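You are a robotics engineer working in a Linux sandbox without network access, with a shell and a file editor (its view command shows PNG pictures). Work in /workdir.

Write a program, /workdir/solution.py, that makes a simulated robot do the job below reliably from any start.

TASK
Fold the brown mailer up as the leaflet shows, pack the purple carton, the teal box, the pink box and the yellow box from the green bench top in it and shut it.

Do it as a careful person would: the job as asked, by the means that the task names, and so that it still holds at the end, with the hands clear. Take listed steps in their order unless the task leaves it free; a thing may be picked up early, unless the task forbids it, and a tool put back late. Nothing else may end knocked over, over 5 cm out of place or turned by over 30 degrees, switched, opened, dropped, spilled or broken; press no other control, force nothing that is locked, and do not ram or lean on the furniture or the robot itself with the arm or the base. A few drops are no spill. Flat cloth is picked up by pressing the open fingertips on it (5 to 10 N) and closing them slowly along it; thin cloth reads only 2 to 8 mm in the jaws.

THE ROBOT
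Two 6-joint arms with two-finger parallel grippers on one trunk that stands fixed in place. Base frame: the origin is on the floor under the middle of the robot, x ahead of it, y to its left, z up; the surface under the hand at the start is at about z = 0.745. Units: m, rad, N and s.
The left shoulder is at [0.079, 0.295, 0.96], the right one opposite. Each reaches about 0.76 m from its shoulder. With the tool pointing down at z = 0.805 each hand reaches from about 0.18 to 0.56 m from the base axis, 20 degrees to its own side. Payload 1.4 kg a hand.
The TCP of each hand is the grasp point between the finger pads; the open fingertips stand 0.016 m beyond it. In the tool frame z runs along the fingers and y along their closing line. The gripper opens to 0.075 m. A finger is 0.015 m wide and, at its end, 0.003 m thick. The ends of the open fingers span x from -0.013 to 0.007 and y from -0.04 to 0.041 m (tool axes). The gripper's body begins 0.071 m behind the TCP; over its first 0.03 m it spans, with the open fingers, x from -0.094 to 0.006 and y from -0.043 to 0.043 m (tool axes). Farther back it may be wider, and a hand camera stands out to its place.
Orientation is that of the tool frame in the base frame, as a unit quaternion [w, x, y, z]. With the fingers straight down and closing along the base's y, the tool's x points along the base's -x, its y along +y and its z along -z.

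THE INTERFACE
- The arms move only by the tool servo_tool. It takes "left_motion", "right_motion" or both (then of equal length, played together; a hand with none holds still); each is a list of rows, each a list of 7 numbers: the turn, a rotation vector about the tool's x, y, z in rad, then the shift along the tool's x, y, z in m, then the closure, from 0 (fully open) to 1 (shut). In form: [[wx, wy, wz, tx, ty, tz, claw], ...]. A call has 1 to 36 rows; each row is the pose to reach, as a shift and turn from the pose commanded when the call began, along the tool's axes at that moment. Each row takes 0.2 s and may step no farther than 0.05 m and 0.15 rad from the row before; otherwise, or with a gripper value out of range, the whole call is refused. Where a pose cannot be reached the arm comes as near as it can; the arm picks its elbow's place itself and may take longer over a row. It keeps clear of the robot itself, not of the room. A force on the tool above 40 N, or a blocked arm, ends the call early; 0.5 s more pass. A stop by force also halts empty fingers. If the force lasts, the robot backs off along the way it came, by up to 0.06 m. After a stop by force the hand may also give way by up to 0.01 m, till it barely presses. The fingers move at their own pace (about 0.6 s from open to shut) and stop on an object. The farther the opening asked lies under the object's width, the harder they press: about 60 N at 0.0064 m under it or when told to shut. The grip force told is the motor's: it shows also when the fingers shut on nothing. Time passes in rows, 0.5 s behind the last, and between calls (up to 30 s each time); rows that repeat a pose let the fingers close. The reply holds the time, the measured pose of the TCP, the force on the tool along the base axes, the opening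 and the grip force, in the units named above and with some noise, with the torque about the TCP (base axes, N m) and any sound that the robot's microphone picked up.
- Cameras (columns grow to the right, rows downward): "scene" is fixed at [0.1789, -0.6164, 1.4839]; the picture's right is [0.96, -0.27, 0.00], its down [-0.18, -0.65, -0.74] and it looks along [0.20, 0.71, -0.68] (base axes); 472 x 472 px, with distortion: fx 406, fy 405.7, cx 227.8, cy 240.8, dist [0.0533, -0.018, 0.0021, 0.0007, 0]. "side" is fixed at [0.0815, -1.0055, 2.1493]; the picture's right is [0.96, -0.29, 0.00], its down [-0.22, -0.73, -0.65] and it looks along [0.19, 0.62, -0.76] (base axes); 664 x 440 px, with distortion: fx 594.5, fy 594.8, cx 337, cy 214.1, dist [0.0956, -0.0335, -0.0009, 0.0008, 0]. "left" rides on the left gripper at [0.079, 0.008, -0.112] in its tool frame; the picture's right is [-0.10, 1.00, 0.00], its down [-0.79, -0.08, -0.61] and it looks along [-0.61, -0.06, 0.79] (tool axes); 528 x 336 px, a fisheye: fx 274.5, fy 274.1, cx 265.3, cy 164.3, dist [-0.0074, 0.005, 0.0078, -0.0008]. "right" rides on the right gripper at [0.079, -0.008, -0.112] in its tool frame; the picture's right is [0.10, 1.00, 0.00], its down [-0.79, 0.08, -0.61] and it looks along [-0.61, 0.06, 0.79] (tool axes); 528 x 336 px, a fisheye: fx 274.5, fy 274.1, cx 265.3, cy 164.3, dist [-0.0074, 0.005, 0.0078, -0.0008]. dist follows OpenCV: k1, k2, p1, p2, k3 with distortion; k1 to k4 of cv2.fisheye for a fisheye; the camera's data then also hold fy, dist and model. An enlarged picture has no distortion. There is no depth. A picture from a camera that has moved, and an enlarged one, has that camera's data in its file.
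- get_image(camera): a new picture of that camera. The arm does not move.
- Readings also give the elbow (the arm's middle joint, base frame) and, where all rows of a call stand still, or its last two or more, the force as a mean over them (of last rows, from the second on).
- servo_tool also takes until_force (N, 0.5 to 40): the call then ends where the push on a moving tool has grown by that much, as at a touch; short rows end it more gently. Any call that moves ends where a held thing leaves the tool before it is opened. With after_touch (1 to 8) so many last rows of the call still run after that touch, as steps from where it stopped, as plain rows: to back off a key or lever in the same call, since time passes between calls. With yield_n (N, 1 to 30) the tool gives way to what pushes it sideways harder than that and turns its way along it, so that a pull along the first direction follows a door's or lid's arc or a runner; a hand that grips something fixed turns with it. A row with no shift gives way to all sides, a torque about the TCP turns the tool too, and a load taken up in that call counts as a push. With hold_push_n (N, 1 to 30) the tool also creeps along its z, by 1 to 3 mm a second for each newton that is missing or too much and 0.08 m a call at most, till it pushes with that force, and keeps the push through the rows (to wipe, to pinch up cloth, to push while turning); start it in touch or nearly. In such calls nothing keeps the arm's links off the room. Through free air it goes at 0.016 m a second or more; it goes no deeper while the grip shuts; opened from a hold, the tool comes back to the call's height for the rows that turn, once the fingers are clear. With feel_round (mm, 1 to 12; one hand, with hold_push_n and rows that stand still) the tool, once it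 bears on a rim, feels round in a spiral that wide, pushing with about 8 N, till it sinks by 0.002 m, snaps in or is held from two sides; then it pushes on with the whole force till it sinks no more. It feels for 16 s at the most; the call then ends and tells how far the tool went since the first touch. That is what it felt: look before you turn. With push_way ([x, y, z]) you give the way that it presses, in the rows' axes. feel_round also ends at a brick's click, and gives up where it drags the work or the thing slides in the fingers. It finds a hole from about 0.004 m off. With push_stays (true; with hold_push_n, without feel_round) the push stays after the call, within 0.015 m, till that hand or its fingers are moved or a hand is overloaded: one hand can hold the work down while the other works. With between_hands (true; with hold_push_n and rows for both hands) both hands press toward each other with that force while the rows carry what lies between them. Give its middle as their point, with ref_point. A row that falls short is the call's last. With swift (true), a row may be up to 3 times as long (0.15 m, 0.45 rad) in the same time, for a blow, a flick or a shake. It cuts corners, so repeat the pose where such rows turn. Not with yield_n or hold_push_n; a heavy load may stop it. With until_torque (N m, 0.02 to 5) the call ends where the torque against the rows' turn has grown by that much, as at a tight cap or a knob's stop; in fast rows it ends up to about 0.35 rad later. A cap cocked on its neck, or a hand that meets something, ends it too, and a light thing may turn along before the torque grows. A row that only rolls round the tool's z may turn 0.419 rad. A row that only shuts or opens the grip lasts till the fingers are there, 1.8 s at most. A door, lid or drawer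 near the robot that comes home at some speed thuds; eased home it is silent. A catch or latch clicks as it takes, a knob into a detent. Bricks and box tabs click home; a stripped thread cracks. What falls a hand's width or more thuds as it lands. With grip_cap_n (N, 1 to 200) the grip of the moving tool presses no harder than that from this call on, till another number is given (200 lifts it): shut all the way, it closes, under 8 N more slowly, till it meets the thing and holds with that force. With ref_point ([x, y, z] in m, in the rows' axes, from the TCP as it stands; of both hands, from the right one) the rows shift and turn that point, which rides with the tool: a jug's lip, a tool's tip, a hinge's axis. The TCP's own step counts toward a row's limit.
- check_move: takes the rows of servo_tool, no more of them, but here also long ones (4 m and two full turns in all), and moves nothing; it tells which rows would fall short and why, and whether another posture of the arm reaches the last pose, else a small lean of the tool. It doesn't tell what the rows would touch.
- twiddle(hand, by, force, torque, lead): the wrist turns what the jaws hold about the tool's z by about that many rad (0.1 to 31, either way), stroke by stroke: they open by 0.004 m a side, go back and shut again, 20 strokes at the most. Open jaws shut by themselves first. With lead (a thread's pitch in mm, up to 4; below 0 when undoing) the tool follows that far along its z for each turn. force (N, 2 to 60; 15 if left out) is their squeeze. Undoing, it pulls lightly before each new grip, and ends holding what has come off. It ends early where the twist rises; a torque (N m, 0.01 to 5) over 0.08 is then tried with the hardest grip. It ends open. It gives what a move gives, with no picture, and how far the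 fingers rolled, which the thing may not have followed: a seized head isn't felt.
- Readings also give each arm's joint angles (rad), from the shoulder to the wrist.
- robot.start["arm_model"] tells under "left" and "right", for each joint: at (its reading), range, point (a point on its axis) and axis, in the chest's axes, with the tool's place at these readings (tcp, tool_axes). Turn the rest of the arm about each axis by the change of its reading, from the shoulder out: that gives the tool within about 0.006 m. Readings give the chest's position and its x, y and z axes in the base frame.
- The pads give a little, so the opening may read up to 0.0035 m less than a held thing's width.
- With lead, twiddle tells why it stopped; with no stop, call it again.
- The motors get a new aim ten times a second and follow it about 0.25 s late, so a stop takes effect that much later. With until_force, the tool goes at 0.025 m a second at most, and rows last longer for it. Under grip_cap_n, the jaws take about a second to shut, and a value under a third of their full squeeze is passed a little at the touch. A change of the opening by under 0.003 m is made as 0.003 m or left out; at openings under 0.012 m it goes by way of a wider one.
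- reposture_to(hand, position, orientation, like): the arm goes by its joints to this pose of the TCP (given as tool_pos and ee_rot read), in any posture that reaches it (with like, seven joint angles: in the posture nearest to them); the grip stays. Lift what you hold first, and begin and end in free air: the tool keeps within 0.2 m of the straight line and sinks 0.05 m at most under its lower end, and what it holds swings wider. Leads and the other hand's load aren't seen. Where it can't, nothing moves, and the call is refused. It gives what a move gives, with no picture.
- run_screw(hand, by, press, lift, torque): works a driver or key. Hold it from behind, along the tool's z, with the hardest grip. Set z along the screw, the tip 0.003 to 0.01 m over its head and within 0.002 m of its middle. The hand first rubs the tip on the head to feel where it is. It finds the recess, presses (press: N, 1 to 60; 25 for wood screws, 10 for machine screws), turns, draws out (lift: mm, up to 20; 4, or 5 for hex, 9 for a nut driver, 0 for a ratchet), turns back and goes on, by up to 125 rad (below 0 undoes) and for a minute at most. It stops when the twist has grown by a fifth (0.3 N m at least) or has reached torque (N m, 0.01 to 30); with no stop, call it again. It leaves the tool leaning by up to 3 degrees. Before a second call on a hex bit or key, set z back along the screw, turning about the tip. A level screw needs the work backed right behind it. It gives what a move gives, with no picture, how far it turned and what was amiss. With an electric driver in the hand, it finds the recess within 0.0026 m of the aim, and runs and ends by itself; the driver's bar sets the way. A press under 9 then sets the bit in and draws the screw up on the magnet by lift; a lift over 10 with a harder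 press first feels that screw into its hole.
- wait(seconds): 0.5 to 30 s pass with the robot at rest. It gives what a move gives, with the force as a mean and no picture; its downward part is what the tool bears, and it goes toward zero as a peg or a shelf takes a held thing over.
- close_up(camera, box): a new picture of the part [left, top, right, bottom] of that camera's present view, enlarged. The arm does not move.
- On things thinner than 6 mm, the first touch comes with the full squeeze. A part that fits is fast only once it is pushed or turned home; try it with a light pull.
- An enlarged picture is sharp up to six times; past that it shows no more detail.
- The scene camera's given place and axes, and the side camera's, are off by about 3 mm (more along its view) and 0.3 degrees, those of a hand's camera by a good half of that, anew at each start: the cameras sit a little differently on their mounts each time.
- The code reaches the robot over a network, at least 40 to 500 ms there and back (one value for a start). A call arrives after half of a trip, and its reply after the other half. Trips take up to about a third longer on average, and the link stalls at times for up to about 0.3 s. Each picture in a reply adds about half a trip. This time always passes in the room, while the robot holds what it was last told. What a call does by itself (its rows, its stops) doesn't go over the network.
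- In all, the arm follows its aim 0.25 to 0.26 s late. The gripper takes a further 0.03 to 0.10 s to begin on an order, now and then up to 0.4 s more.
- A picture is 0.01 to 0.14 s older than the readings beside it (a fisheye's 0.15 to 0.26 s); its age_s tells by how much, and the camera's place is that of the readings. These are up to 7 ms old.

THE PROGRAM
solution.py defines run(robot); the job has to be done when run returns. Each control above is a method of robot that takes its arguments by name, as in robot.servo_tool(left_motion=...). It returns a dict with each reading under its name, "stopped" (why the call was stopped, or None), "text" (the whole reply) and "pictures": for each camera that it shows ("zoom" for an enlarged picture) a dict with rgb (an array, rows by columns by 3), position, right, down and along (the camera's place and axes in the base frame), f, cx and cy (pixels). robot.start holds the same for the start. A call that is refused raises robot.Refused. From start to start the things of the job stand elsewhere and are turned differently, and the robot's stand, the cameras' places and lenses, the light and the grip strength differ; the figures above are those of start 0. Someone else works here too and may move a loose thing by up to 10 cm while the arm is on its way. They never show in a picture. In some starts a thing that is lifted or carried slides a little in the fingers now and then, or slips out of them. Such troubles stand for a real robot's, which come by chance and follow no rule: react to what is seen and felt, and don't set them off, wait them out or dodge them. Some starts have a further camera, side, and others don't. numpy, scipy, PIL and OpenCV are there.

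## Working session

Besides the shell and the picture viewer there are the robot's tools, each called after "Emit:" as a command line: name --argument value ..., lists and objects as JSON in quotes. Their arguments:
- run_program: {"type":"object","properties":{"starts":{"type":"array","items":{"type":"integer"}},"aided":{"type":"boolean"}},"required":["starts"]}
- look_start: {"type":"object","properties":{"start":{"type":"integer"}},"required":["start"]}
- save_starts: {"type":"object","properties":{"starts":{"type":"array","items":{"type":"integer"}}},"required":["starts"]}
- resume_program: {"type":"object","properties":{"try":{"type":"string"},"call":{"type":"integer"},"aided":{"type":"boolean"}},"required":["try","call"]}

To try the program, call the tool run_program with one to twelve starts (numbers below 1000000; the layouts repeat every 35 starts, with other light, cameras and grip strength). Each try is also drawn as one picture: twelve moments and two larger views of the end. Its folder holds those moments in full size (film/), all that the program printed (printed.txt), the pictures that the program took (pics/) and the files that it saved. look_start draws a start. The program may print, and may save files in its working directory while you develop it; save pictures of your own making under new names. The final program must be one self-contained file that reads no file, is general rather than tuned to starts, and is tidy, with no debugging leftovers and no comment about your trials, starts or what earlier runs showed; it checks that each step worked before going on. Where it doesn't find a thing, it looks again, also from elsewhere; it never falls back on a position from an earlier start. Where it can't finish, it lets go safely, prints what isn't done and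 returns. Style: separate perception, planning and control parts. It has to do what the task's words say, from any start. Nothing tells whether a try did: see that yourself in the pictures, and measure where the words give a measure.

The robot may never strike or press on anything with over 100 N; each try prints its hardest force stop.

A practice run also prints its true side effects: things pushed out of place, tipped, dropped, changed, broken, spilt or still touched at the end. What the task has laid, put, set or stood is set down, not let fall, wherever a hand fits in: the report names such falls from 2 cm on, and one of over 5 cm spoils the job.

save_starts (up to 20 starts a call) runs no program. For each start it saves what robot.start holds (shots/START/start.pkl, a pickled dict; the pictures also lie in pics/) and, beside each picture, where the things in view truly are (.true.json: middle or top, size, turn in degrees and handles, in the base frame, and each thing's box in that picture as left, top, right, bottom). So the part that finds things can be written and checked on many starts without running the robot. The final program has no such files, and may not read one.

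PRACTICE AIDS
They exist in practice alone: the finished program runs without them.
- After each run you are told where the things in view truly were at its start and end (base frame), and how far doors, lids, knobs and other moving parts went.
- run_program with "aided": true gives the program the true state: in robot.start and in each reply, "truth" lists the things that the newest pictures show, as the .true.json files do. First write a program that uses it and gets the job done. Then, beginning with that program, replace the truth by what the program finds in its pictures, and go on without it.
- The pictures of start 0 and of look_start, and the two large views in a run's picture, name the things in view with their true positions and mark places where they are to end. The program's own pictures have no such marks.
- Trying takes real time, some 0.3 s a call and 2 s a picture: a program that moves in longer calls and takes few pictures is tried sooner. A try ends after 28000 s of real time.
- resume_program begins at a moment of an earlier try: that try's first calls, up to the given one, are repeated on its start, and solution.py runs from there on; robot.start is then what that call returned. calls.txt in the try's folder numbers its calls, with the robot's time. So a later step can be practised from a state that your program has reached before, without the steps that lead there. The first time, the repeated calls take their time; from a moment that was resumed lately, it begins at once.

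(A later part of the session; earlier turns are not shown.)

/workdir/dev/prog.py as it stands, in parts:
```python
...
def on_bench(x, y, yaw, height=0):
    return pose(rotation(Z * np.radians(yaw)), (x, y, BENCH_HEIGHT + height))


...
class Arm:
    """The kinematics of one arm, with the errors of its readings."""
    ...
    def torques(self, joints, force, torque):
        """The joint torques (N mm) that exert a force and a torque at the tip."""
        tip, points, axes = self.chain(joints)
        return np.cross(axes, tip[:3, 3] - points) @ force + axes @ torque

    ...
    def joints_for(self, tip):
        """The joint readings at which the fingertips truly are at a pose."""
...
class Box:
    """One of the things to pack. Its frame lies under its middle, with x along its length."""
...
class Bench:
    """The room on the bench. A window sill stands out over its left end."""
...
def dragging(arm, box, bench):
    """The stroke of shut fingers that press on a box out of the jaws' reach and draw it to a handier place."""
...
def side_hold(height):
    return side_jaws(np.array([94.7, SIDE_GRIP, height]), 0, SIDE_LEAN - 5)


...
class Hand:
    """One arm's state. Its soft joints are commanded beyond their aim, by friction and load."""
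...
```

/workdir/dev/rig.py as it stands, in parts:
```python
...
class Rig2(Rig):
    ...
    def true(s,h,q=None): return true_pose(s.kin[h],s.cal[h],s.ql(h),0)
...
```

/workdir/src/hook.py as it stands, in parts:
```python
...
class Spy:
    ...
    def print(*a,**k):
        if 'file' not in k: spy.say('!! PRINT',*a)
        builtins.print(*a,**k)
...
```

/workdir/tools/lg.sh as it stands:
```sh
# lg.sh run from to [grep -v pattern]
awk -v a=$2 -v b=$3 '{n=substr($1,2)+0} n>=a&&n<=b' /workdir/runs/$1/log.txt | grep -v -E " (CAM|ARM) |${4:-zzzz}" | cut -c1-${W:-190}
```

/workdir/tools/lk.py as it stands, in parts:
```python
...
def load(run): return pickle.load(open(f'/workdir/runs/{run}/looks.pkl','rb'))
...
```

```bash
cd /workdir; W=190 sh tools/lg.sh 086_start89 377 400 "zzzz"; echo; W=190 sh tools/lg.sh 086_start89 105 208 "zzzz"
```

```text
#377 700s roll_side l(-93 37 34)e(-1 -3 -6)F(1 0 -9)w2.1 r(91 -14 86)e(-9 -2 3)F(-1 -0 -1) | Rfe=99 Router=92 Rtop=39 Rinner=13 Rbe=100 Lbe=98 M(401 5 1 -92 0)
#378 702s roll_side l(-93 37 34)e(-2 -3 -6)F(0 0 -9)w2.1 r(89 -14 24)e(-5 4 3)F(2 0 -1) | Rfe=89 Router=89 Rtop=71 Rinner=93 Rbe=89 b=82
#379 703s lock_side l(-94 30 25)e(1 1 1)F(0 0 -9)w2.1 | Rinner=96 b=90
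#380 704s squeeze_side r(95 -14 24)e(-11 9 5) | Rtop=68 Rinner=90 Lbe=94 M(405 2 2 -89 0)
#381 706s squeeze_side r(95 -14 24)e(-5 7 5)w8.4 | Rinner=111
#382 708s lock_side r(95 -14 24)e(-4 6 3)F(0 0 -24)w9.0R(-4 -1 24) | 
#383 709s lock_side r(95 -14 19)e(-3 0 -16)F(0 0 -23)w9.2 | Rtop=72 Rinner=108
#384 711s lock_side r(95 -14 15)e(-4 1 -12)F(0 0 -21)w9.2 | 
#385 712s lock_side r(95 -14 12)e(-4 0 -9)F(0 0 -19)w9.2 | 
#386 714s lock_side r(91 -14 3)e(0 1 -1)w9.2 | 
#387 716s lock_side r(91 -14 3)e(3 2 -1) | 
#388 717s lock_side l(-94 28 23)e(-0 0 4)F(0 0 -9)w2.1 | Lfe=87
#389 719s squeeze_side r(95 -14 24)e(-6 1 -2) | Rtop=65
#390 720s squeeze_side r(95 -14 24)e(-3 -0 -2)w8.4 | Rtop=68 Rinner=112 M(402 3 3 -90 2)
#391 722s lock_side r(95 -14 24)e(-3 -2 -2)F(0 0 -24)w8.8 | 
#392 724s lock_side r(95 -14 19)e(-1 -5 -14)F(0 0 -23)w9.5 | Rtop=75 Rinner=106
#393 725s lock_side r(95 -14 15)e(-3 -4 -11)F(0 0 -21)w9.2 | 
#394 726s lock_side r(95 -14 12)e(-4 -3 -8)F(0 0 -19)w9.0 | 
#395 728s lock_side r(91 -17 4)e(1 -1 -1)w9.0 | 
#396 729s lock_side r(91 -17 4)e(4 -1 -1) | 
#397 730s lock_side l(-94 32 26)e(2 2 0)F(0 0 -9)w2.1 | b=86
#398 732s squeeze_side r(95 -14 24)e(1 3 -1) | Rtop=72 M(406 2 2 -90 0)
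#399 733s squeeze_side r(95 -14 24)e(-1 5 -0)w8.4 | Rinner=108
#400 735s lock_side r(95 -14 24)e(-1 3 -2)F(0 0 -24)w9.0 | 

#105 132s transfer r(277 93 6)e(-3 -0 2) | 
#106 133s transfer r(277 93 6)e(-1 -1 2) | 
#108 134s JAWS teal True seen (74 26 -6) true (68 24 -5) !! MOVED
#109 136s transfer r(250 60 80)e(-1 3 4) | 
#109 136s !! PRINT Trying again: the teal box is not in the jaws.
#110 137s let_go l(-381 82 185)e(0 0 4) r(250 60 80)e(-2 -1 1) | 
#111 138s let_go l(-381 82 185)e(0 0 4) | 
#112 139s let_go r(232 36 132)e(2 5 8) | 
#113 142s let_go r(204 -265 185)e(1 3 1) | 
#114 145s travel r(250 60 80)e(-2 2 0) | 
#116 146s BOX teal True (716 -224 -12) d(3.3 1.5 0.8) 
#117 152s travel r(301 165 61)e(-1 2 5) | 
#118 156s !! stopped in row 10 (right hand): the arm was blocked; the commanded pose is now the measured one
#120 157s !! failed draw_nearer stopped in row 10 (right hand): the arm was blocked; the commanded pose is now the measured one
#120 157s !! PRINT Trying again: stopped in row 10 (right hand): the arm was blocked; the commanded pose is now the measured one.
#121 158s let_go l(-380 81 189)e(0 -0 0) r(302 167 18)e(-0 -0 -0) | te(722 -225 8 -104 0)
#122 159s let_go l(-381 82 185)e(2 2 -0) | 
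#123 160s let_go r(282 124 55)e(-2 -0 -2) | te(705 -228 8 -104 0)
#124 164s let_go r(204 -265 185)e(4 1 3) | 
#125 170s travel r(301 165 61)e(-2 1 2) | 
#126 173s draw_nearer r(301 165 16)e(-3 2 1)F(0 0 -10) | 
#127 178s draw_nearer r(266 61 86)e(-5 4 -1) | M(431 -44 1 -61 0) te(618 -243 8 -100 0)
#128 184s travel r(119 -17 210)e(-1 1 1) | 
#130 185s BOX teal True (616 -243 -10) d(3.4 2.4 -0.8) 
#131 188s travel r(245 43 85)e(-0 -2 2) | 
#133 189s BOX teal True (616 -243 172) d(4.1 2.5 0.7) 
#134 191s transfer r(266 68 6)e(-0 1 1) | 
#137 193s JAWS teal False seen (-1 -1 -0) true (-4 -2 -1) 
#138 197s transfer r(266 68 6)e(3 6 4)w38.4 | 
#139 201s transfer r(-75 -11 28)e(-4 0 2)w38.4 | M(423 -36 1 -63 0) te(375 24 27 -134 1)
#140 202s touch_down r(-75 -11 12)e(-4 -3 2)F(0 0 -2)w38.4 | te(375 22 11 -136 1)
#141 204s leave_box r(-106 -19 92)e(-4 2 -2) | 
#142 207s park r(204 -265 185)e(4 -1 0) | 
#143 210s travel l(-111 -21 87)e(1 -3 -3) | 
#145 211s BOX teal True (365 15 135) d(1.2 -1.9 0.2) 
#146 213s transfer l(-83 -17 9)e(0 -3 -2) | 
#147 214s transfer l(-83 -17 9)e(-1 -2 -1) | 
#148 215s transfer l(-83 -17 9)e(-2 -2 -2) | 
#150 216s JAWS teal False seen (1 2 1) true (-1 2 -0) 
#151 220s transfer l(-83 -17 9)e(-2 0 -2)w38.9 | 
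#152 224s transfer l(-274 339 31)e(-2 -0 2)w38.9 | te(587 363 36 -76 1)
#153 226s touch_down l(-274 339 3)e(-4 2 3)F(0 0 -2)w38.9 | te(590 364 8 -76 1)
#154 228s leave_box l(-283 309 85)e(1 0 3) | 
#155 230s park l(-381 82 185)e(1 3 2) | 
#156 236s travel r(394 126 73)e(0 2 6) | 
#157 239s !! stopped in row 10 (right hand): the arm was blocked; the commanded pose is now the measured one
#159 241s !! failed draw_nearer stopped in row 10 (right hand): the arm was blocked; the commanded pose is now the measured one
#159 241s !! PRINT Trying again: stopped in row 10 (right hand): the arm was blocked; the commanded pose is now the measured one.
#160 242s let_go l(-381 82 187)e(0 -0 0) r(397 128 29)e(0 -0 -0) | pu(737 -324 14 -156 0)
#161 242s let_go l(-381 82 185)e(1 1 -2) | 
#162 244s let_go r(371 88 66)e(-0 -1 -8) | pu(699 -326 14 -155 0)
#163 247s let_go r(204 -265 185)e(2 1 1) | 
#164 253s travel r(394 126 73)e(1 1 5) | 
#165 256s !! stopped in row 10 (right hand): the arm was blocked (hand on something outside); the commanded pose is now the measured one
#167 257s !! failed draw_nearer stopped in row 10 (right hand): the arm was blocked (hand on something outside); the commanded pose is now the measured one
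#167 257s !! PRINT Trying again: stopped in row 10 (right hand): the arm was blocked (hand on something outside); the commanded pose is now the measured one.
#168 258s let_go l(-380 84 181)e(0 -0 0) r(395 127 20)e(0 -0 -0) | 
#169 259s let_go l(-381 82 185)e(-2 -2 1) | 
#170 261s let_go r(370 88 58)e(0 -5 -6) | pu(653 -326 14 -156 0)
#171 264s let_go r(204 -265 185)e(6 0 4) | 
#172 270s travel r(394 126 73)e(-3 1 3) | 
#173 272s draw_nearer r(394 126 28)e(-6 -8 -24)r(-3 1 1)F(0 0 -10) | 
#174 277s draw_nearer r(332 35 98)e(0 2 4) | pu(534 -318 14 -156 0)
#175 283s travel r(119 -17 210)e(-1 -1 0) | 
#177 284s BOX purple False   !! OFF
#178 287s find l(-270 34 230)e(3 2 4) r(48 -155 230)e(0 -1 3) | 
#184 289s BOX purple True (526 -318 114) d(-4.0 -1.1 -0.2) 
#185 293s find l(-381 82 185)e(-1 -2 -3) r(204 -265 185)e(-1 -0 -4) | 
#186 296s travel r(267 -47 94)e(-1 2 1) | 
#188 298s BOX purple True (532 -322 114) d(2.1 2.7 -0.8) 
#189 300s transfer r(291 -46 11)e(-0 1 -1) | 
#191 301s JAWS purple False seen (4 2 0) true (2 3 -179) 
#192 305s transfer r(291 -46 11)e(0 1 -2)w27.1 | 
#193 309s transfer r(-82 -12 27)e(-4 0 2)w27.1 | pu(373 21 32 -90 0)
#194 310s touch_down r(-82 -12 11)e(-3 -3 3)F(0 0 -2)w27.1 | pu(373 20 17 -89 0)
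#195 313s leave_box r(-91 -27 97)e(-0 2 1) | 
#196 315s park r(204 -265 185)e(3 3 -2) | 
#197 319s travel l(-91 -28 97)e(2 0 -0) | 
#199 320s BOX purple True (365 15 2) d(1.2 0.0 0.2) 
#200 322s transfer l(-85 -17 14)e(1 2 -1) | 
#201 323s transfer l(-85 -17 14)e(-1 0 0) | 
#203 324s JAWS purple False seen (0 1 0) true (1 0 180) 
#204 329s transfer l(-85 -17 14)e(-1 0 1)w27.1 | 
#205 332s transfer l(-402 125 38)e(-1 2 -2)w27.1 | pu(340 367 38 -75 0)
#206 334s touch_down l(-402 125 11)e(-2 -2 2)F(0 0 -2)w27.1 | pu(337 365 14 -76 1)
#207 336s leave_box l(-407 108 96)e(-0 3 3) | 
#208 338s clear_bench l(-381 82 185)e(6 6 -0) r(204 -265 185)e(2 1 -1) | 
#208 338s == STEP raise the front wall | 
```

```bash
cd /workdir; for s in 45 89 48; do echo "--- $s"; awk '/STEP roll the side/{f=1} f' runs/086_start$s/log.txt | grep -E " f=| b=|heard|click|\.\. " | head -22 | cut -c1-170; done; grep -n "CARD *=" src/*.py; sed -n 160,188p src/2_models.py; python3 - <<'E'
import json,glob
f=sorted(glob.glob('/workdir/shots/0/pics/*true.json'))[0]
for t in json.load(open(f)):
    print(t if 'right' in t['name'] or 'front wall' in t['name'] else t['name'])
E
```

```text
--- 45
#291 641s hold_front_wall l(-320 -75 185)e(0 -1 -4) | f=83
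#294 649s shut l(-50 -61 27)e(-0 -0 -1)w2.0 | f=86
#295 650s bring l(-49 -40 29)e(-1 6 1)w2.0 | f=87 M(402 1 4 -90 2)
#296 653s bring l(-50 -59 27)e(-2 5 0)F(0 0 -14)w2.0 | f=89
#300 654s LOOK crease_right_side d(0.8 -0.2 0.0) b=62/63 mis 0.004 0.1s 
#301 660s get_under l(-54 -59 49)e(-4 -1 -2)w2.0 r(275 -14 14)e(-0 -2 2) | Louter=4 f=82 M(400 6 21 -90 9)
#303 664s get_under l(-50 -59 27)e(-1 1 0)F(0 0 -9)w2.0 r(212 -14 31)e(1 -2 -3) | Louter=1 f=90 Router=13 Rtop=7 Rinner=7 M(400 2 1 -90 0)
#312 682s LOOK crease_right_side d(0.7 0.6 -0.4) Router=35/34 b=64/63 mis 0.003 0.2s 
#313 688s hold_back_ear l(-319 -96 185)e(1 -1 -4) | f=83
#317 696s bring l(-90 37 39)e(3 -5 -1)w2.0 | Lbe=93 b=73 M(392 -7 2 -89 0)
#322 699s LOOK hold_back_ear d(1.6 0.9 -0.3) b=74/74 mis 0.004 0.1s 
#327 717s roll_side l(-93 37 34)e(-0 1 2)F(0 0 -9)w2.0 r(89 -14 24)e(3 2 -0)F(2 0 -1) | Rfe=89 Router=89 Rtop=71 b=82 Rinner=101 Rbe=89
#332 726s .. heard: click, click
#335 734s release r(350 -106 185)e(1 4 -3) | f=88 b=89 M(392 -5 2 -90 1)
#342 744s LOOK roll_sides d(1.4 0.2 0.2) Router=90/90 f=91/88 b=88/89 mis 0.004 0.3s 
#362 789s .. heard: click, click
#372 806s LOOK roll_sides d(0.7 1.4 -0.2) Louter=90/90 f=91/88 b=89/89 mis 0.003 0.3s 
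#374 816s grasp r(95 -14 45)e(-1 -5 -3) | f=89
#524 1104s release l(-320 -103 185)e(1 2 -2) | b=90 M(405 -5 2 -93 0)
#539 1139s fold_wings l(-65 23 108)e(1 -2 0)F(0 0 -2)w6.2 | b=91 lid=40
--- 89
#341 642s grasp l(-50 -63 27)e(1 -1 -1) | f=81
#345 647s bring l(-49 -37 29)e(-1 4 0)w2.1 | f=87 M(408 4 4 -91 2)
#346 649s bring l(-50 -59 27)e(-1 3 1)F(0 0 -14)w2.1 | f=89
#350 650s LOOK crease_right_side d(-0.7 -2.1 0.6) b=67/67 mis 0.006 0.1s 
#351 654s get_under l(-54 -59 49)e(-4 1 -1)w2.1 r(275 -14 14)e(2 -1 0) | f=81 Louter=4 M(405 8 21 -92 10)
#353 658s get_under l(-50 -59 27)e(1 -2 -1)F(0 0 -9)w2.1 r(212 -14 31)e(-1 0 -2) | f=90 Router=13 Rtop=8 Rinner=7 Louter=1 M(401 4 1 -91 0)
#362 674s LOOK crease_right_side d(-0.4 -1.5 0.6) Router=35/35 b=69/68 mis 0.002 0.2s 
#363 677s hold_back_ear l(-319 -95 185)e(1 -1 -1) | f=81
#364 681s grasp l(-96 44 38)e(3 2 -5) | b=69
#368 685s bring l(-93 44 39)e(5 -5 -6)w2.1 | Lbe=94 b=73 M(404 1 2 -91 1)
#373 687s LOOK hold_back_ear d(1.0 -1.4 0.0) b=74/74 mis 0.004 0.1s 
#378 702s roll_side l(-93 37 34)e(-2 -3 -6)F(0 0 -9)w2.1 r(89 -14 24)e(-5 4 3)F(2 0 -1) | Rfe=89 Router=89 Rtop=71 Rinner=93 Rbe=89 b=82
#379 703s lock_side l(-94 30 25)e(1 1 1)F(0 0 -9)w2.1 | Rinner=96 b=90
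#397 730s lock_side l(-94 32 26)e(2 2 0)F(0 0 -9)w2.1 | b=86
#401 737s .. heard: click, click
#404 744s release r(355 -100 185)e(-3 -1 -3) | f=88 b=87
#411 752s LOOK roll_sides d(0.5 -1.9 0.2) Router=89/90 f=92/88 b=86/87 mis 0.003 0.3s 
#432 789s .. heard: click, click
#435 796s release l(-404 -95 185)e(2 0 -2) | f=89 b=89
#442 804s LOOK roll_sides d(0.6 -1.3 0.2) Louter=89/90 f=90/89 b=88/89 mis 0.004 0.3s 
#596 1044s release l(-318 -108 185)e(-0 -1 -3) | b=90 M(414 -3 2 -95 0)
#611 1073s fold_wings l(-65 23 108)e(-1 0 -1)F(0 0 -2)w5.5 | lid=41 b=91 ye(42 -13 14 -3 1)
--- 48
#294 583s hold_front_wall l(-322 -72 185)e(-0 -2 -2) | f=82
#297 590s shut l(-50 -61 27)e(0 0 -1)w2.2 | f=84 M(386 0 2 -90 0)
#298 591s bring l(-52 -40 29)e(1 5 1)w2.2 | f=87 M(409 0 4 -90 2)
#299 593s bring l(-50 -59 27)e(1 4 1)F(0 0 -14)w2.2 | f=89 M(406 1 2 -91 0)
#303 594s LOOK crease_right_side d(-0.2 -0.4 0.5) b=64/64 mis 0.012 0.1s 
#304 600s get_under l(-54 -59 49)e(-2 -1 -2)w2.2 r(275 -14 14)e(2 -1 0) | Louter=4 f=82 M(405 4 20 -91 9)
#306 603s get_under l(-50 -59 27)e(2 0 0)F(0 0 -9)w2.2 r(212 -14 31)e(-0 1 -2) | Louter=1 Router=14 Rtop=8 Rinner=7 f=90 M(405 -1 1 -91 0)
#315 620s LOOK crease_right_side d(0.4 1.0 0.2) Router=36/36 b=66/65 mis 0.004 0.2s 
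#316 625s hold_back_ear l(-322 -102 185)e(0 -2 -2) | f=82
#321 633s bring l(-97 37 39)e(5 -4 -3)w2.2 | Lbe=92 b=74
#326 636s LOOK hold_back_ear d(1.7 -0.3 0.7) b=75/75 mis 0.008 0.1s 
#331 652s roll_side l(-93 37 34)e(-0 -1 -1)F(0 0 -9)w2.2 r(89 -14 24)e(-3 4 4)F(2 0 -1) | Rfe=89 Router=89 Rtop=74 Rinner=92 Rbe=89 b=82
#332 653s lock_side l(-93 32 30)e(0 0 -0)F(0 0 -9)w2.2 | Rinner=96 b=90
#336 660s .. heard: click, click
#339 668s release r(350 -109 185)e(-0 3 -2) | f=88
#346 677s LOOK roll_sides d(-0.1 -0.5 0.5) Router=91/90 f=87/88 b=90/90 mis 0.006 0.4s 
#365 714s .. heard: click, click
#368 721s release l(-319 -96 185)e(2 2 -2) | f=89
#375 730s LOOK roll_sides d(-0.0 0.1 0.9) Louter=89/90 f=88/89 b=90/90 mis 0.006 0.4s 
#527 999s fold_wings l(-65 23 108)e(-3 1 -2)F(0 0 -2)w5.8 | b=91 lid=41 M(421 -1 4 -91 1) ye(42 -12 14 -4 1)
src/2_models.py:157:CARD = 2.8
def mailer_panels():
    """Each panel's parent, its outline in the flat blank, and a point and the axis of its hinge."""
    ear = [(95, 62.4), (146, 62.4), (150, 66.4), (150, 109.3), (125.3, 123.2), (95, 125.6)]
    panels = {
        "base": (None, [(-98.2, -59), (98.2, -59), (98.2, 59), (-98.2, 59)], None, None),
        "front": ("base", [(-95, -127), (-11, -127), (-9.5, -121.5), (-5.5, -117.5), (0, -116), (5.5, -117.5),
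                           (9.5, -121.5), (11, -127), (95, -127), (95, -59), (-95, -59)], -59 * Y, -X),
        "back": ("base", [(-95, 59), (95, 59), (95, 127), (-95, 127)], 59 * Y, X),
        "lid": ("back", [(-87.4, 127), (87.4, 127), (87.4, 242), (-87.4, 242)], 127 * Y, X),
        "tuck": ("lid", [(-82.6, 242), (82.6, 242), (82.6, 283), (81, 291), (76.5, 298), (70, 302.3), (62, 304),
                         (-62, 304), (-70, 302.3), (-76.5, 298), (-81, 291), (-82.6, 283)], 242 * Y, X),
    }
    on_the_right = {
        "front ear": ("front", 95, [(x, -y) for x, y in ear[::-1]]),
        "back ear": ("back", 95, ear),
        "outer": ("base", 98.2, [(98.2, -59), (104, -60.4), (166.2, -60.4), (166.2, 60.4), (104, 60.4), (98.2, 59)]),
        "top": ("outer", 166.2, [(166.2, -56.3), (173.2, -56.1), (173.2, 56.1), (166.2, 56.3)]),
        "inner": ("top", 173.2, [(173.2, -56.1), (239.5, -53.4), (239.5, -43), (242.4, -41), (242.4, -21.5),
                                 (239.5, -19.5), (239.5, 19.5), (242.4, 21.5), (242.4, 41), (239.5, 43),
                                 (239.5, 53.4), (173.2, 56.1)]),
        "wing": ("lid", 87.4, [(87.4, 130), (96, 131), (107, 135.5), (117, 142.5), (127, 152), (137, 164),
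                               (146.2, 178.5), (146.2, 215), (87.4, 235.5)]),
    }
    for (name, (parent, hinge, outline)), (hand, side) in itertools.product(on_the_right.items(), SIDE.items()):
        parent = f"{hand} {parent}" if parent in on_the_right else parent
        panels[f"{hand} {name}"] = (parent, [(side * x, y) for x, y in outline[::side]], side * hinge * X, -side * Y)
    return panels

Traceback (most recent call last):
  File "<stdin>", line 4, in <module>
TypeError: string indices must be integers, not 'str'
```

```bash
cd /workdir; sed -n 184,333p src/6_job.py; grep -n "def dragging" -B2 -A28 src/4_planning.py
```

```text
                cameras[camera] = place @ inverse(view.place) @ cameras[camera]

    def ground_at(self, point):
        """The height of what lies on the bench at a point: the blank or nothing."""
        local = carried(inverse(self.place), point)
        flat = ["base"] if self.angles["back"] > 30 else PANELS
        return CARD if any(depth_in(PANELS[name][1], local) > 0 for name in flat) else 0

    def locate(self, box, views, near=None):
        point = search_box(views, box, near)
        place = None if point is None else fit_box(views, box, point, self.ground_at(point))
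        if place is not None:
            box.place = place
        return place is not None

    def find(self, box):
        """Looks for a box all over the bench, from ever lower."""
        for drop in (0, 50):
            for postures in zip(*[[watching(hand), *surveying(hand)] for hand in HANDS]):
                self.rig.move(**{hand: [posture.shifted(z=-drop * (self.angles["back"] < 30))]
                                 for hand, posture in zip(HANDS, postures)}, speed=220, hold=1)
                if self.locate(box, [self.eyes.whole(camera) for camera in (*HANDS, *self.eyes.fixed)]):
                    return self.rig.move(**{hand: [resting(hand)] for hand in HANDS}, speed=220)
        raise Failed(f"the {box.name} was not found")

    # ---- Moving the boxes ------------------------------------------------------------

    def others(self, box):
        return [other for other in self.boxes.values() if other is not box and not other.packed]

    def travel(self, hand, target):
        """Goes to a target above the boxes, whatever way the wrist has to turn."""
        here = self.hands[hand].aim
        here = here.shifted(z=max(0, 830 - here.tip[2, 3])).opened(target.opening)
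        midway = Target(self.hands[hand].arm.halfway(here.tip, target.tip))
        self.rig.move(**{hand: [here, midway.shifted(z=max(0, 880 - midway.tip[2, 3])), target]}, speed=200, spin=50, hold=1)

    def draw_nearer(self, hand, box):
        start, end = dragging(self.hands[hand].arm, box, self.bench)
        self.travel(hand, start.shifted(z=45))
        self.rig.move(**{hand: [start.shifted(z=8), start, start.pressing(-10 * Z)]}, speed=50, hold=1)
        self.rig.move(**{hand: [end.pressing(-10 * Z), end.relaxed(), end.shifted(z=70)]}, speed=60)
        box.place = shift(*.8 * (end.tip - start.tip)[:3, 3]) @ box.place
        self.travel(hand, surveying(hand)[1])
        if not self.locate(box, [self.eyes.whole(hand)], box.place[:2, 3]):
            self.find(box)

    def hover(self, hand, box, grasp):
        """Looks at a box from over its grasp. Tells whether it still lies where it was."""
        target, was = Target(box.place @ grasp, WIDEST).backed(HOVER), box.place
        self.travel(hand, target)
        if not self.locate(box, [self.eyes.whole(hand)], was[:2, 3]):
            self.find(box)
            return False
        turn = wrapped(bench_place(box.place)[2] - bench_place(was)[2], 180)
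        box.place = pose(was[:3, :3] @ rotation(Z * np.radians(turn)), box.place[:3, 3])
        return length((box.place - was)[:3, 3]) < 15 and abs(turn) < 12

    def has_moved(self, hand, box):
        """Tells whether the box's middle is no longer between the open fingers, or they have landed on it."""
        point = box.place[:3, 3]
        place = fit_box([self.eyes.whole(hand)], box, point, self.ground_at(point), bench_place(box.place)[2])
        if place is None:
            return (self.hands[hand].tip - self.hands[hand].aim.tip)[2, 3] > 7.5
        return length(place[:3, 3] - point) > 15

    def pick(self, hand, box, grasp, squared, width):
        """Grips a box. Returns the tip's pose in the box's frame."""
        target = Target(box.place @ grasp, WIDEST)
        self.rig.move(**{hand: [target.backed(30), target]}, speed=90, hold=1)
        self.rig.settle(hand)
        if not self.has_moved(hand, box):
            self.rig.move(**{hand: [target.opened(0)]}, hold=6, grip=25)
        if not width - 5 < self.hands[hand].width < width + 2.5:
            self.rig.move(**{hand: [target, target, target.backed(HOVER)]}, grip=200)
            raise Slipped(f"the {box.name} is not in the jaws")
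        miss = (inverse(target.tip) @ self.hands[hand].tip)[:3, 3]
        self.carrier = hand, target.tip[2, 3]
        return squared @ shift(miss[0], 0, miss[2])

    def touch_down(self, hand, target):
        """Lowers what is carried until it stands. Returns how much higher than planned that is."""
        self.rig.move(**{hand: [target.shifted(z=3), target.shifted(z=-1).pressing(-2 * Z)]}, speed=40, hold=1,
                      carrying=True)
        if (self.hands[hand].tip - target.tip)[2, 3] > 3:
            self.rig.move(**{hand: [target.shifted(z=-2).pressing(-5 * Z)]}, hold=1, carrying=True)
        return (self.hands[hand].tip - target.tip)[2, 3]

    def leave_box(self, hand, room):
        aim, self.carrier = self.hands[hand].aim, None
        free = aim.shifted(z=(self.hands[hand].tip - aim.tip)[2, 3]).opened(min(WIDEST, self.hands[hand].width + room))
        self.rig.move(**{hand: [free, free, free, free.backed(30), free.backed(HOVER)]}, speed=110, grip=200)

    def transfer(self, hand, box, places):
        """Takes a box to one of the places. Tells whether it has."""
        for _ in range(4):
            plan = plan_transfer(self.hands[hand].arm, box, self.bench, self.others(box), places)
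            if plan is None:
                return False
            grasp, squared, width, place = plan
            if self.hover(hand, box, grasp):
                held = Target(self.pick(hand, box, grasp, squared, width))
                place = on_bench(*bench_place(place), self.ground_at(place[:3, 3]))
                height, start = carrying_height(box, place, self.others(box)), self.hands[hand].aim
                try:
                    self.rig.move(**{hand: [start.shifted(z=height), held.moved(place).shifted(z=height)]},
                                  speed=130, carrying=True)
                    self.touch_down(hand, held.moved(place))
                    self.leave_box(hand, 30)
                except Failed as failure:
                    self.carrier = None if isinstance(failure, Slipped) else self.carrier
                    place = self.hands[hand].tip @ inverse(held.tip)
                    raise
                finally:
                    box.place = on_bench(*bench_place(place), self.ground_at(place[:3, 3]))
                return True
        return False

    def park(self, box, reserved=()):
        """Takes a box to the bench's left end, with a stopover if need be."""
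        for _ in range(6):
            hand = "left" if box.place[1, 3] > RELAY[1] - 50 else "right"
            if self.hands[OTHER[hand]].aim.tip[2, 3] < 920:
                self.rig.move(**{OTHER[hand]: [resting(OTHER[hand])]}, speed=220)
            try:
                if hand == "left" and self.transfer(hand, box, parking_places(
                        self.hands[hand].arm, box, self.bench, [*self.others(box), *reserved])):
                    return
                if not self.transfer(hand, box, stopovers(box, self.others(box), self.angles["back"] < 30)):
                    self.draw_nearer(hand, box)
            except Failed as failure:
                print(f"Trying again: {failure}.")
                self.let_go()
        raise Failed(f"the {box.name} could not be moved")

    def clear_bench(self):
        def distance(box):
            return length(box.place[:2, 3] - self.hands["left" if box.place[1, 3] > 0 else "right"].arm.shoulder[:2])

        # The carton is packed with the hand more upright than the rest, so the nearest place is kept for it.
        carton = Box("purple carton", BOX_SIZES["purple carton"])
        places = parking_places(self.hands["left"].arm, carton, self.bench, [])
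        carton.place, reserved = places[0] if places else None, [carton] * bool(places)
        for box in sorted(self.boxes.values(), key=lambda box: (box.place[1, 3] < 0, distance(box))):
            reserved = [] if box.name == carton.name else reserved
            self.park(box, reserved)
        self.rig.move(**{hand: [resting(hand)] for hand in HANDS}, speed=220)

    # ---- The front and back walls ----------------------------------------------------

198-
199-
200:def dragging(arm, box, bench):
201-    """The stroke of shut fingers that press on a box out of the jaws' reach and draw it to a handier place."""
202-    way = (arm.shoulder + 300 * X - box.place[:3, 3]) * (1, 1, 0)
203-    way *= min(1, 110 / length(way))
204-    homeward = arm.shoulder - box.place[:3, 3]
205-    for turn, lean, roll in itertools.product((0, -30, 30, -60, 60, -90, 90), (52, 40, 25, 10, -10, -25),
206-                                              (90 * arm.side, 180)):
207-        attitude = (lean, np.degrees(np.arctan2(homeward[1], homeward[0])) + turn, roll)
208-        start = fingertip(box.place[:3, 3] - 4 * unit(way) + box.size[2] * Z, attitude)
209-        tips = np.array([shift(*offset) @ start.tip for offset in (45 * Z, 0 * way, way, way + 70 * Z)])
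210-        if can_stand(arm, tips, bench, [], .06).all():
211-            return start, start.shifted(*way).pressing(2 * unit(way))
212-    raise Failed(f"the {box.name} is out of reach")
213-
214-
215-def carrying_height(box, place, others):
216-    """As low as the boxes along the way allow."""
217-    way = np.linspace(box.place[:2, 3], place[:2, 3], 20)
218-    return max([15] + [other.size[2] + 10 for other in others
219-                       if length(way - other.place[:2, 3]).min() < box.radius + other.radius + 25])
220-
221-
222-# Where each box goes in the mailer: x, y, the way its length runs, and its tilt about the mailer's
223-# x and y, which keeps the fingers off the walls.
224-PACKING = {"purple carton": (0, 28, 180, 21, 0), "teal box": (0, -13, -90, 0, 0),
225-           "pink box": (-54, -13, -90, 0, 11), "yellow box": (52, -13, -90, 0, -13)}
226-# The strokes by which shut fingers then close up the gaps, to leave room for the next box and the lid's wings.
227-# Each has its start, its end and how much further the fingers lean, to reach down along the wall.
228-NUDGES = {"purple carton": ((0, -2, 13), (0, 27, 13), 0), "pink box": ((-87, -13, 11), (-66, -13, 11), 6),
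```

```bash
cd /workdir; cat src/5_control.py; grep -h "blocked" runs/0[5-8]*/log.txt | grep "!! failed" | cut -d' ' -f5 | sort | uniq -c; for s in 62 91 95; do echo "-- $s"; grep -E -A9 "DRAG" runs/086_start$s/log.txt | cut -c1-150; done
```

```text
# ======================================================================================
# Control
# ======================================================================================

class Slipped(Failed):
    """What a hand carried has left it."""


class Order:
    """What is commanded to one hand in one row, and what that is meant to bring about."""

    def __init__(self, target, tcp, ordered, planned, way):
        self.target, self.tcp, self.ordered, self.planned, self.way = target, tcp, ordered, planned, way

    def at(self, tcp):
        return Order(self.target, tcp, self.ordered, self.planned, self.way)


class Hand:
    """One arm's state. Its soft joints are commanded beyond their aim, by friction and load."""

    STIFFNESS = np.array([80e3, 80e3, 80e3, 10e3, 10e3, 10e3])      # N mm / rad
    LAG_RISING = np.array([8, 23, 15, 22, 18, 20]) / 1000           # rad
    LAG_FALLING = np.array([6, 29, 20, 27, 20, 20]) / 1000

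    def __init__(self, name, start):
        self.name, self.arm = name, Arm(name, start)
        self.read(start)
        self.sent, self.adrift = self.tcp, True
        self.give_up()

    def read(self, reply):
        w, *xyz = reply[f"{self.name}_ee_rot"]
        self.tcp = pose(Rotation.from_quat([*xyz, w]).as_matrix(), np.array(reply[f"{self.name}_tool_pos"]) * 1000)
        self.joints = np.array(reply[f"{self.name}_joint angles"])[JOINTS]
        self.width = reply[f"{self.name}_grip_width"] * 1000

    def give_up(self):
        """Takes where the hand is as its aim."""
        target = Target(self.arm.true_tip(self.joints), min(self.width, WIDEST))
        self.order = Order(target, self.sent, self.joints, self.joints, np.zeros(6))

    @property
    def aim(self):
        return self.order.target

    @property
    def lag(self):
        return self.order.ordered - self.joints

    @property
    def links(self):
        return self.joints - self.arm.unread(self.lag)

    @property
    def tip(self):
        return self.arm.true_tip(self.links)

    def softness(self, way):
        """How far the tip gives for each newton along a direction."""
        torques = self.arm.torques(self.order.planned, way, np.zeros(3))
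        return (1 + Arm.GIVE) * (torques ** 2 / self.STIFFNESS).sum()

    def orders(self, targets, from_reading):
        way, last, orders = self.order.way.copy(), (self.links if from_reading else self.order.planned).copy(), []
        for target in targets:
            joints = self.arm.joints_for(target.tip)
            moving = np.abs(joints - last) > .002
            way[moving], last[moving] = np.sign(joints - last)[moving], joints[moving]
            lag = way * np.where(way > 0, self.LAG_RISING, self.LAG_FALLING)
            lag += self.arm.torques(joints, target.force, target.torque) / self.STIFFNESS
            ordered = np.clip(joints + lag + self.arm.unread(lag), self.arm.low + .02, self.arm.high - .02)
            orders.append(Order(target, self.arm.chain(ordered)[0] @ inverse(TIP), ordered, joints, way.copy()))
        return orders

    def row(self, order):
        step = inverse(self.sent) @ order.tcp
        closure = float(np.clip(1 - order.target.opening / WIDEST, 0, 1))
        return [*rotation_vector(step).tolist(), *(step[:3, 3] / 1000).tolist(), closure]


class Rig:
    """Plays paths of targets on the robot."""

    ROW_TIME, MOST_ROWS = 0.2, 36
    STOPPED = r"row (?P<row>\d+) \((?P<hand>left|right) hand"
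    SHORT = r"(?P<hand>left|right) hand out of reach.*?row (?P<row>\d+)(.*by (?P<m>[\d.]+) m and (?P<rad>[\d.]+) rad)?"

    def __init__(self, robot):
        self.robot, self.clicks, self.still = robot, 0, False
        self.hands = {name: Hand(name, robot.start) for name in HANDS}

    def move(self, frame=np.eye(4), speed=150, spin=40, hold=0, grip=None, from_reading=False, carrying=False, **paths):
        """Takes each named hand through its targets, which are given in a frame."""
        current = {name: self.hands[name].aim for name in paths}
        steps = {name: [] for name in paths}
        last = max(len(path) for path in paths.values()) - 1
        for index in range(last + 1):
            wanted = {name: path[min(index, len(path) - 1)].moved(frame) for name, path in paths.items()}
            count = 1
            for name, target in wanted.items():
                target.opening = current[name].opening if target.opening is None else target.opening
                distance, angle = apart(current[name].tip, target.tip)
                seconds = max(distance / speed, angle / spin, length(target.force - current[name].force) / 30)
                count = max(count, int(np.ceil(seconds / self.ROW_TIME - 1e-6)))
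            shares = np.arange(1, count + 1) / count
            if hold and index == last and count > 2 and speed >= 130:       # eased, so that the arm does not swing
                shares = np.insert(shares, -1, 1 - .3 / count)
            for name in paths:
                steps[name] += [current[name].toward(wanted[name], share) for share in shares]
            current = wanted
        orders = [self.hands[name].orders(steps[name], from_reading) for name in paths]
        rows = [dict(zip(paths, row)) for row in zip(*orders)]
        self.still = False
        self._play(rows + rows[-1:] * hold, {} if grip is None else {"grip_cap_n": grip}, carrying)

    def settle(self, name):
        """Takes out what friction has left of a hand's error in free air."""
        for _ in range(2):
            if apart(self.hands[name].tip, self.hands[name].aim.tip)[0] > 2:
                self.move(**{name: [self.hands[name].aim]}, from_reading=True, hold=1)

    def wait(self, seconds):
        self._read(self.robot.wait(seconds=seconds))

    def _anchor(self, hand):
        """Rows are steps from the commanded pose, which a stop blurs: commands that pose outright."""
        *xyz, w = Rotation.from_matrix(hand.sent[:3, :3]).as_quat().tolist()
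        try:
            reply = self.robot.reposture_to(hand=hand.name, position=(hand.sent[:3, 3] / 1000).tolist(),
                                            orientation=[w, *xyz], like=np.insert(hand.joints, 2, 0).tolist())
        except self.robot.Refused:
            return
        self._read(reply)
        hand.adrift, self.still = bool(reply["stopped"]), False

    def come_to_rest(self):
        """Waits until the hands have stopped swinging."""
        for hand in self.hands.values():
            if hand.adrift and hand.aim.tip[2, 3] > 900:
                self._anchor(hand)
        for _ in range(0 if self.still else 3):
            before = [hand.tcp for hand in self.hands.values()]
            self.wait(.5)
            if all(apart(tcp, hand.tcp)[0] < 1 for tcp, hand in zip(before, self.hands.values())):
                break
        self.still = True

    def _read(self, reply):
        self.clicks += str(reply.get("heard")).count("click")
        for hand in self.hands.values():
            hand.read(reply)

    def _within_limits(self, rows):
        """Puts rows in between where a step is longer than the robot allows."""
        last, result = {name: hand.sent for name, hand in self.hands.items()}, []
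        for row in rows:
            count = int(np.max([np.divide(apart(last[name], row[name].tcp), (49, 8.4)) for name in row])) + 1
            result += [{name: order.at(between(last[name], order.tcp, (k + 1) / count)) for name, order in row.items()}
                       for k in range(count)]
            last = {name: order.tcp for name, order in row.items()}
        return result

    def _play(self, rows, options, carrying):
        rows, patience = self._within_limits(rows), 20
        while rows:
            batch, rows = rows[:self.MOST_ROWS], rows[self.MOST_ROWS:]
            before = {name: hand.order for name, hand in self.hands.items()}
            motions = {f"{name}_motion": [self.hands[name].row(row[name]) for row in batch] for name in batch[0]}
            reply = self.robot.servo_tool(**motions, **options)
            self._read(reply)
            for name, order in batch[-1].items():
                self.hands[name].order, self.hands[name].sent = order, order.tcp
            stop, short = reply["stopped"] or "", re.search(self.SHORT, reply["text"])
            if not stop and not short:
                continue
            for hand in self.hands.values():
                hand.sent, hand.adrift = hand.tcp, True
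                self._anchor(hand)
            found = re.search(self.STOPPED, stop) or short
            done, name = (min(int(found["row"]), len(batch)), found["hand"]) if found else (len(batch), HANDS[0])
            # A pose that is all but reached, a jolt on a hand that stands still, or card that gives way in the jaws
            # is no reason to give up.
            lately = [row.get(name, before[name]).target.tip for row in [before, *batch][:done + 1][-4:]]
            jolted = "force" in stop and apart(lately[0], lately[-1])[0] < 6
            nearly = not stop and float(short["m"] or 1) < .012 and float(short["rad"] or 1) < .12
            patience -= 1 if nearly else 6
            if patience < 0 or not (jolted or not stop or "left the tool" in stop and not carrying):
                for hand in self.hands.values():
                    hand.give_up()
                raise Slipped(stop) if "left the tool" in stop else Failed(stop or "an arm fell short")
            rows = [{**before, **row} for row in batch[done - 1:] + rows]
            if nearly:
                for row in [row for row in rows if np.allclose(row[name].tcp, rows[0][name].tcp)]:
                    row[name] = row[name].at(self.hands[name].sent)
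            rows = self._within_limits(rows)


class Eyes:
    """Takes pictures, and gives them the true poses of their cameras."""

    def __init__(self, rig):
        self.rig, self.robot, self.hands = rig, rig.robot, rig.hands
        pictures = self.robot.start["pictures"]
        self.lenses = {name: Lens(picture) for name, picture in pictures.items()}
        self.seats = {name: inverse(self._bearer(name)) @ camera_pose(picture) for name, picture in pictures.items()}
        self.fixed = {name: np.eye(4) for name in pictures if name not in HANDS}
        self.tints = {}

    def _bearer(self, camera):
        return self.hands[camera].tcp @ TIP if camera in HANDS else np.eye(4)

    def _correction(self, camera):
        if camera not in HANDS:
            return self.fixed[camera]
        hand = self.hands[camera]
        return hand.tip @ hand.arm.mount(hand.arm.errors) @ inverse(self._bearer(camera))

    def _view(self, camera, picture):
        return View(picture, self._correction(camera) @ camera_pose(picture), self.tints[camera])

    def whole(self, camera):
        self.rig.come_to_rest()
        picture = self.robot.get_image(camera=camera)["pictures"][camera]
        if camera not in self.tints:
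            self.tints[camera] = bench_tint(picture["rgb"])
        return self._view(camera, picture)

    def close(self, camera, points):
        """An enlarged view of some points."""
        self.rig.come_to_rest()
        lens = self.lenses[camera]
        place = self._correction(camera) @ self._bearer(camera) @ self.seats[camera]
        pixels = lens.project(carried(inverse(place), points))
        size = np.array([lens.width, lens.height])
        margin = 30 * lens.focal[0] / length(points.mean(0) - place[:3, 3])
        low = np.clip(pixels.min(0) - margin, 0, size - 60)
        high = np.clip(pixels.max(0) + margin, low + 60, size)
        box = [int(value) for value in (*low, *high)]
        return self._view(camera, self.robot.close_up(camera=camera, box=box)["pictures"]["zoom"])


      3 draw_nearer
      4 lock_side
      7 push_over
-- 62
#74 81s !! DRAG yellow
#75 86s travel l(-336 20 61)e(0 -3 1) | 
#76 88s draw_nearer l(-336 20 16)e(-1 -7 2)F(0 0 -10) | 
#77 92s draw_nearer l(-278 114 86)e(2 4 -1) | ye(305 311 8 -3 0)
#78 96s travel l(-78 219 210)e(0 1 1) | 
#80 97s BOX yellow False   !! OFF
#81 100s find l(-168 87 230)e(1 -0 3) r(180 -38 230)e(-1 2 3) | 
#86 102s BOX yellow True (302 312 86) d(-1.9 -2.9 -1.0) 
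#87 106s find l(-286 113 185)e(0 -0 -2) r(354 -117 185)e(-1 -0 -1) | 
#88 111s travel l(-293 118 88)e(2 -3 -2) | 
-- 91
#75 94s !! DRAG purple
#76 99s travel r(302 -114 73)e(2 2 2) | 
#77 101s draw_nearer r(302 -114 28)e(-0 -3 1)F(0 0 -10) | 
#78 106s draw_nearer r(238 -24 98)e(-2 3 1) | M(335 -84 1 -87 0) pu(293 -342 14 -130 0)
#79 110s travel r(49 149 210)e(-1 2 -0) | 
#81 111s BOX purple False   !! OFF
#82 115s find l(-307 -15 230)e(-2 2 3) r(62 -6 230)e(-1 1 4) | 
#87 116s BOX purple True (294 -340 139) d(-2.9 2.9 -0.6) 
#88 121s find l(-427 -33 185)e(1 1 -2) r(253 -17 185)e(-0 -0 -4) | 
#89 125s travel l(-309 93 89)e(1 2 -1) | 
-- 95
#77 87s !! DRAG pink
#78 94s travel l(71 -198 62)e(-2 2 0) | 
#79 96s draw_nearer l(71 -198 17)e(3 1 -3)F(0 0 -10) | 
#80 100s draw_nearer l(-9 -123 87)e(-1 3 -0) | M(367 175 2 -162 0) pi(314 327 8 -18 0)
#81 106s travel l(-99 70 210)e(3 1 -3) | 
#83 107s BOX pink False   !! OFF
#84 110s find l(37 -16 230)e(-0 -0 2) r(149 337 230)e(-2 -0 4) | 
#89 112s BOX pink True (312 324 75) d(-0.5 1.0 2.5) 
#90 116s find l(15 -134 185)e(1 0 -2) r(221 514 185)e(2 -1 -3) | 
#91 120s travel l(11 -120 91)e(-1 2 2) | 
```

```bash
cd /workdir; cat tools/q.py | head -40; cat tools/l.sh; grep -h "draw_nearer [lr].*F(" runs/08[1-5]*/log.txt | cut -c1-130 | head -20; grep -l "blocked" runs/08[1-6]*/log.txt
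```

```text
import sys,pickle; sys.path.insert(0,'/workdir/dev')
from prog import *
import prog
np.set_printoptions(precision=2,suppress=True,linewidth=200)
S=pickle.load(open('/workdir/shots/0/start.pkl','rb'));A={h:Arm(h,S) for h in HANDS}
def show(h,W,ts):
    q,m=A[h].rough_joints(np.array([W@t.tip for t in ts])),A[h].margins([W@t.tip for t in ts])
    for t,a,b in zip(ts,q,m): print((W@t.tip)[:3,3].round(),a,round(b,2))
import rig as OLD
from arm import Kin
KIN={h:Kin(S['arm_model'][h]) for h in HANDS}
def stats(h,ts,W=np.eye(4)):
    q,m=A[h].rough_joints(np.array([W@t.tip for t in ts])),A[h].margins([W@t.tip for t in ts])
    body=min(OLD.body_gap(KIN[h],a,(t.opening or 0)/1000) for a,t in zip(q,ts))
    low=min(((lambda p,r:((p[:,2]-r)*1000-745)[np.r_[0:18,23:len(p)]].min())(*OLD.hull(KIN[h],a,0))) for a in q)
    return f'm {m.min():.2f}@{m.argmin()} body {body:.0f} low {low:.0f}'
def arms(L,R,W=np.eye(4)):
    q={h:A[h].rough_joints(np.array([W@t.tip for t in ts])) for h,ts in (('left',L),('right',R))}
    n=max(len(L),len(R))
    return round(min(OLD.clearance(KIN,{h:q[h][min(i,len(q[h])-1)] for h in HANDS},{'left':(L[min(i,len(L)-1)].opening or 0)/1000,'right':(R[min(i,len(R)-1)].opening or 0)/1000}) for i in range(n)))
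cd /workdir; cat src/[1-6]_*.py > dev/prog.py; for n in "$@"; do sed -n "${n}p" dev/prog.py; done
#89 133s draw_nearer l(-232 263 17)e(1 -8 -15)F(0 0 -6) | 
#95 155s draw_nearer l(-256 344 17)e(3 1 2)F(0 0 -6) | 
#118 187s draw_nearer r(174 308 16)e(-2 -1 3)F(0 0 -6) | 
#88 114s draw_nearer l(-198 256 17)e(-0 0 2)F(0 0 -6) | 
#89 117s draw_nearer l(-197 256 17)e(-0 0 2)F(0 0 -6) | 
#128 192s draw_nearer r(198 304 28)e(-2 2 2)F(0 0 -6) | 
#125 190s draw_nearer r(395 125 28)e(-2 1 3)F(0 0 -6) | 
#458 865s draw_nearer l(-476 92 17)e(1 -1 3)F(0 0 -6) | 
#471 889s draw_nearer l(-474 87 17)e(-1 -0 3)F(0 0 -6) | 
#484 914s draw_nearer l(-468 84 17)e(-1 -1 3)F(0 0 -6) | 
#497 939s draw_nearer l(-460 79 17)e(1 -0 2)F(0 0 -6) | 
#511 965s draw_nearer l(-455 75 17)e(0 -1 2)F(0 0 -6) | 
#524 990s draw_nearer l(-447 72 17)e(-2 2 3)F(0 0 -6) | 
runs/086_start89/log.txt
```

```bash
cd /workdir; sh tools/l.sh; cat > /tmp/t1.py <<'E'
import sys; sys.path[:0]=['tools','dev']
from q import *
bench=Bench(150,800,600)
for h,(x,y),sz in (('right',(734,-324),(82,28,28)),('right',(716,-224),(56,40,16)),('left',(700,300),(56,40,16)),('left',(230,330),(56,40,16)),('right',(220,-360),(82,28,28))):
    b=Box('teal box',sz);b.place=on_bench(x,y,0)
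    s,e=dragging(A[h],b,bench)
    for t in (s,e):
        q=A[h].joints_for(t.tip);tq=A[h].torques(q,-Z,np.zeros(3))
        print(h,x,y,'soft',round((1+Arm.GIVE)*(tq**2/Hand.STIFFNESS).sum(),2),'lag/10N',10*tq/Hand.STIFFNESS)
W=on_bench(400,0,-90)
q=A['right'].joints_for(W@side_hold(24).tip);tq=A['right'].torques(q,-Z,np.zeros(3));print((1+Arm.GIVE)*(tq**2/Hand.STIFFNESS).sum(),24*tq/Hand.STIFFNESS,Arm.GIVE)
E
python3 /tmp/t1.py; grep -h "blocked" runs/0[5-8]*/log.txt | grep "!! failed" | cut -c1-140
```

```text
right 734 -324 soft 12.58 lag/10N [ 0.      0.082   0.0516  0.1981 -0.0336  0.0339]
right 734 -324 soft 10.05 lag/10N [ 0.      0.0682  0.0433  0.1964 -0.036   0.0339]
right 716 -224 soft 12.2 lag/10N [ 0.      0.0803  0.0502  0.1979 -0.0338  0.0339]
right 716 -224 soft 9.78 lag/10N [ 0.      0.0665  0.0415  0.1981 -0.0336  0.0339]
left 700 300 soft 11.7 lag/10N [ 0.      0.0777  0.0486  0.1977 -0.0339  0.0338]
left 700 300 soft 9.29 lag/10N [ 0.      0.0639  0.0397  0.1963 -0.036   0.0338]
left 230 330 soft 1.82 lag/10N [ 0.      0.0183  0.0041 -0.114  -0.0268 -0.0181]
left 230 330 soft 2.46 lag/10N [ 0.      0.0315  0.0096 -0.1156 -0.0214 -0.0181]
right 220 -360 soft 1.18 lag/10N [ 0.      0.0185  0.0091 -0.0868 -0.0009 -0.    ]
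right 220 -360 soft 1.7 lag/10N [ 0.      0.0297  0.0128 -0.0846  0.0161 -0.    ]
2.709707175839406 [ 0.      0.1096  0.0698  0.095  -0.0285  0.    ] 0.078
#181 368s !! failed push_over stopped in row 7 (right hand): the arm was blocked (hand on something outside); the commanded pose is now the 
#199 409s !! failed push_over stopped in row 7 (right hand): the arm was blocked (hand on something outside); the commanded pose is now the 
#218 451s !! failed push_over stopped in row 7 (right hand): the arm was blocked (hand on something outside); the commanded pose is now the 
#236 492s !! failed push_over stopped in row 7 (right hand): the arm was blocked (hand on something outside); the commanded pose is now the 
#252 531s !! failed push_over stopped in row 7 (right hand): the arm was blocked (hand on something outside); the commanded pose is now the 
#386 699s !! failed lock_side stopped in row 4 (right hand): the arm was blocked; the commanded pose is now the measured one
#356 742s !! failed lock_side stopped in row 5 (right hand): the arm was blocked; the commanded pose is now the measured one
#339 628s !! failed lock_side stopped in row 6 (right hand): the arm was blocked; the commanded pose is now the measured one
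#197 398s !! failed push_over stopped in row 5 (right hand): the arm was blocked (hand on something outside); the commanded pose is now the 
#337 644s !! failed lock_side stopped in row 5 (right hand): the arm was blocked; the commanded pose is now the measured one
#190 386s !! failed push_over stopped in row 6 (right hand): the arm was blocked (hand on something outside); the commanded pose is now the 
#120 157s !! failed draw_nearer stopped in row 10 (right hand): the arm was blocked; the commanded pose is now the measured one
#159 241s !! failed draw_nearer stopped in row 10 (right hand): the arm was blocked; the commanded pose is now the measured one
#167 257s !! failed draw_nearer stopped in row 10 (right hand): the arm was blocked (hand on something outside); the commanded pose is now t
```

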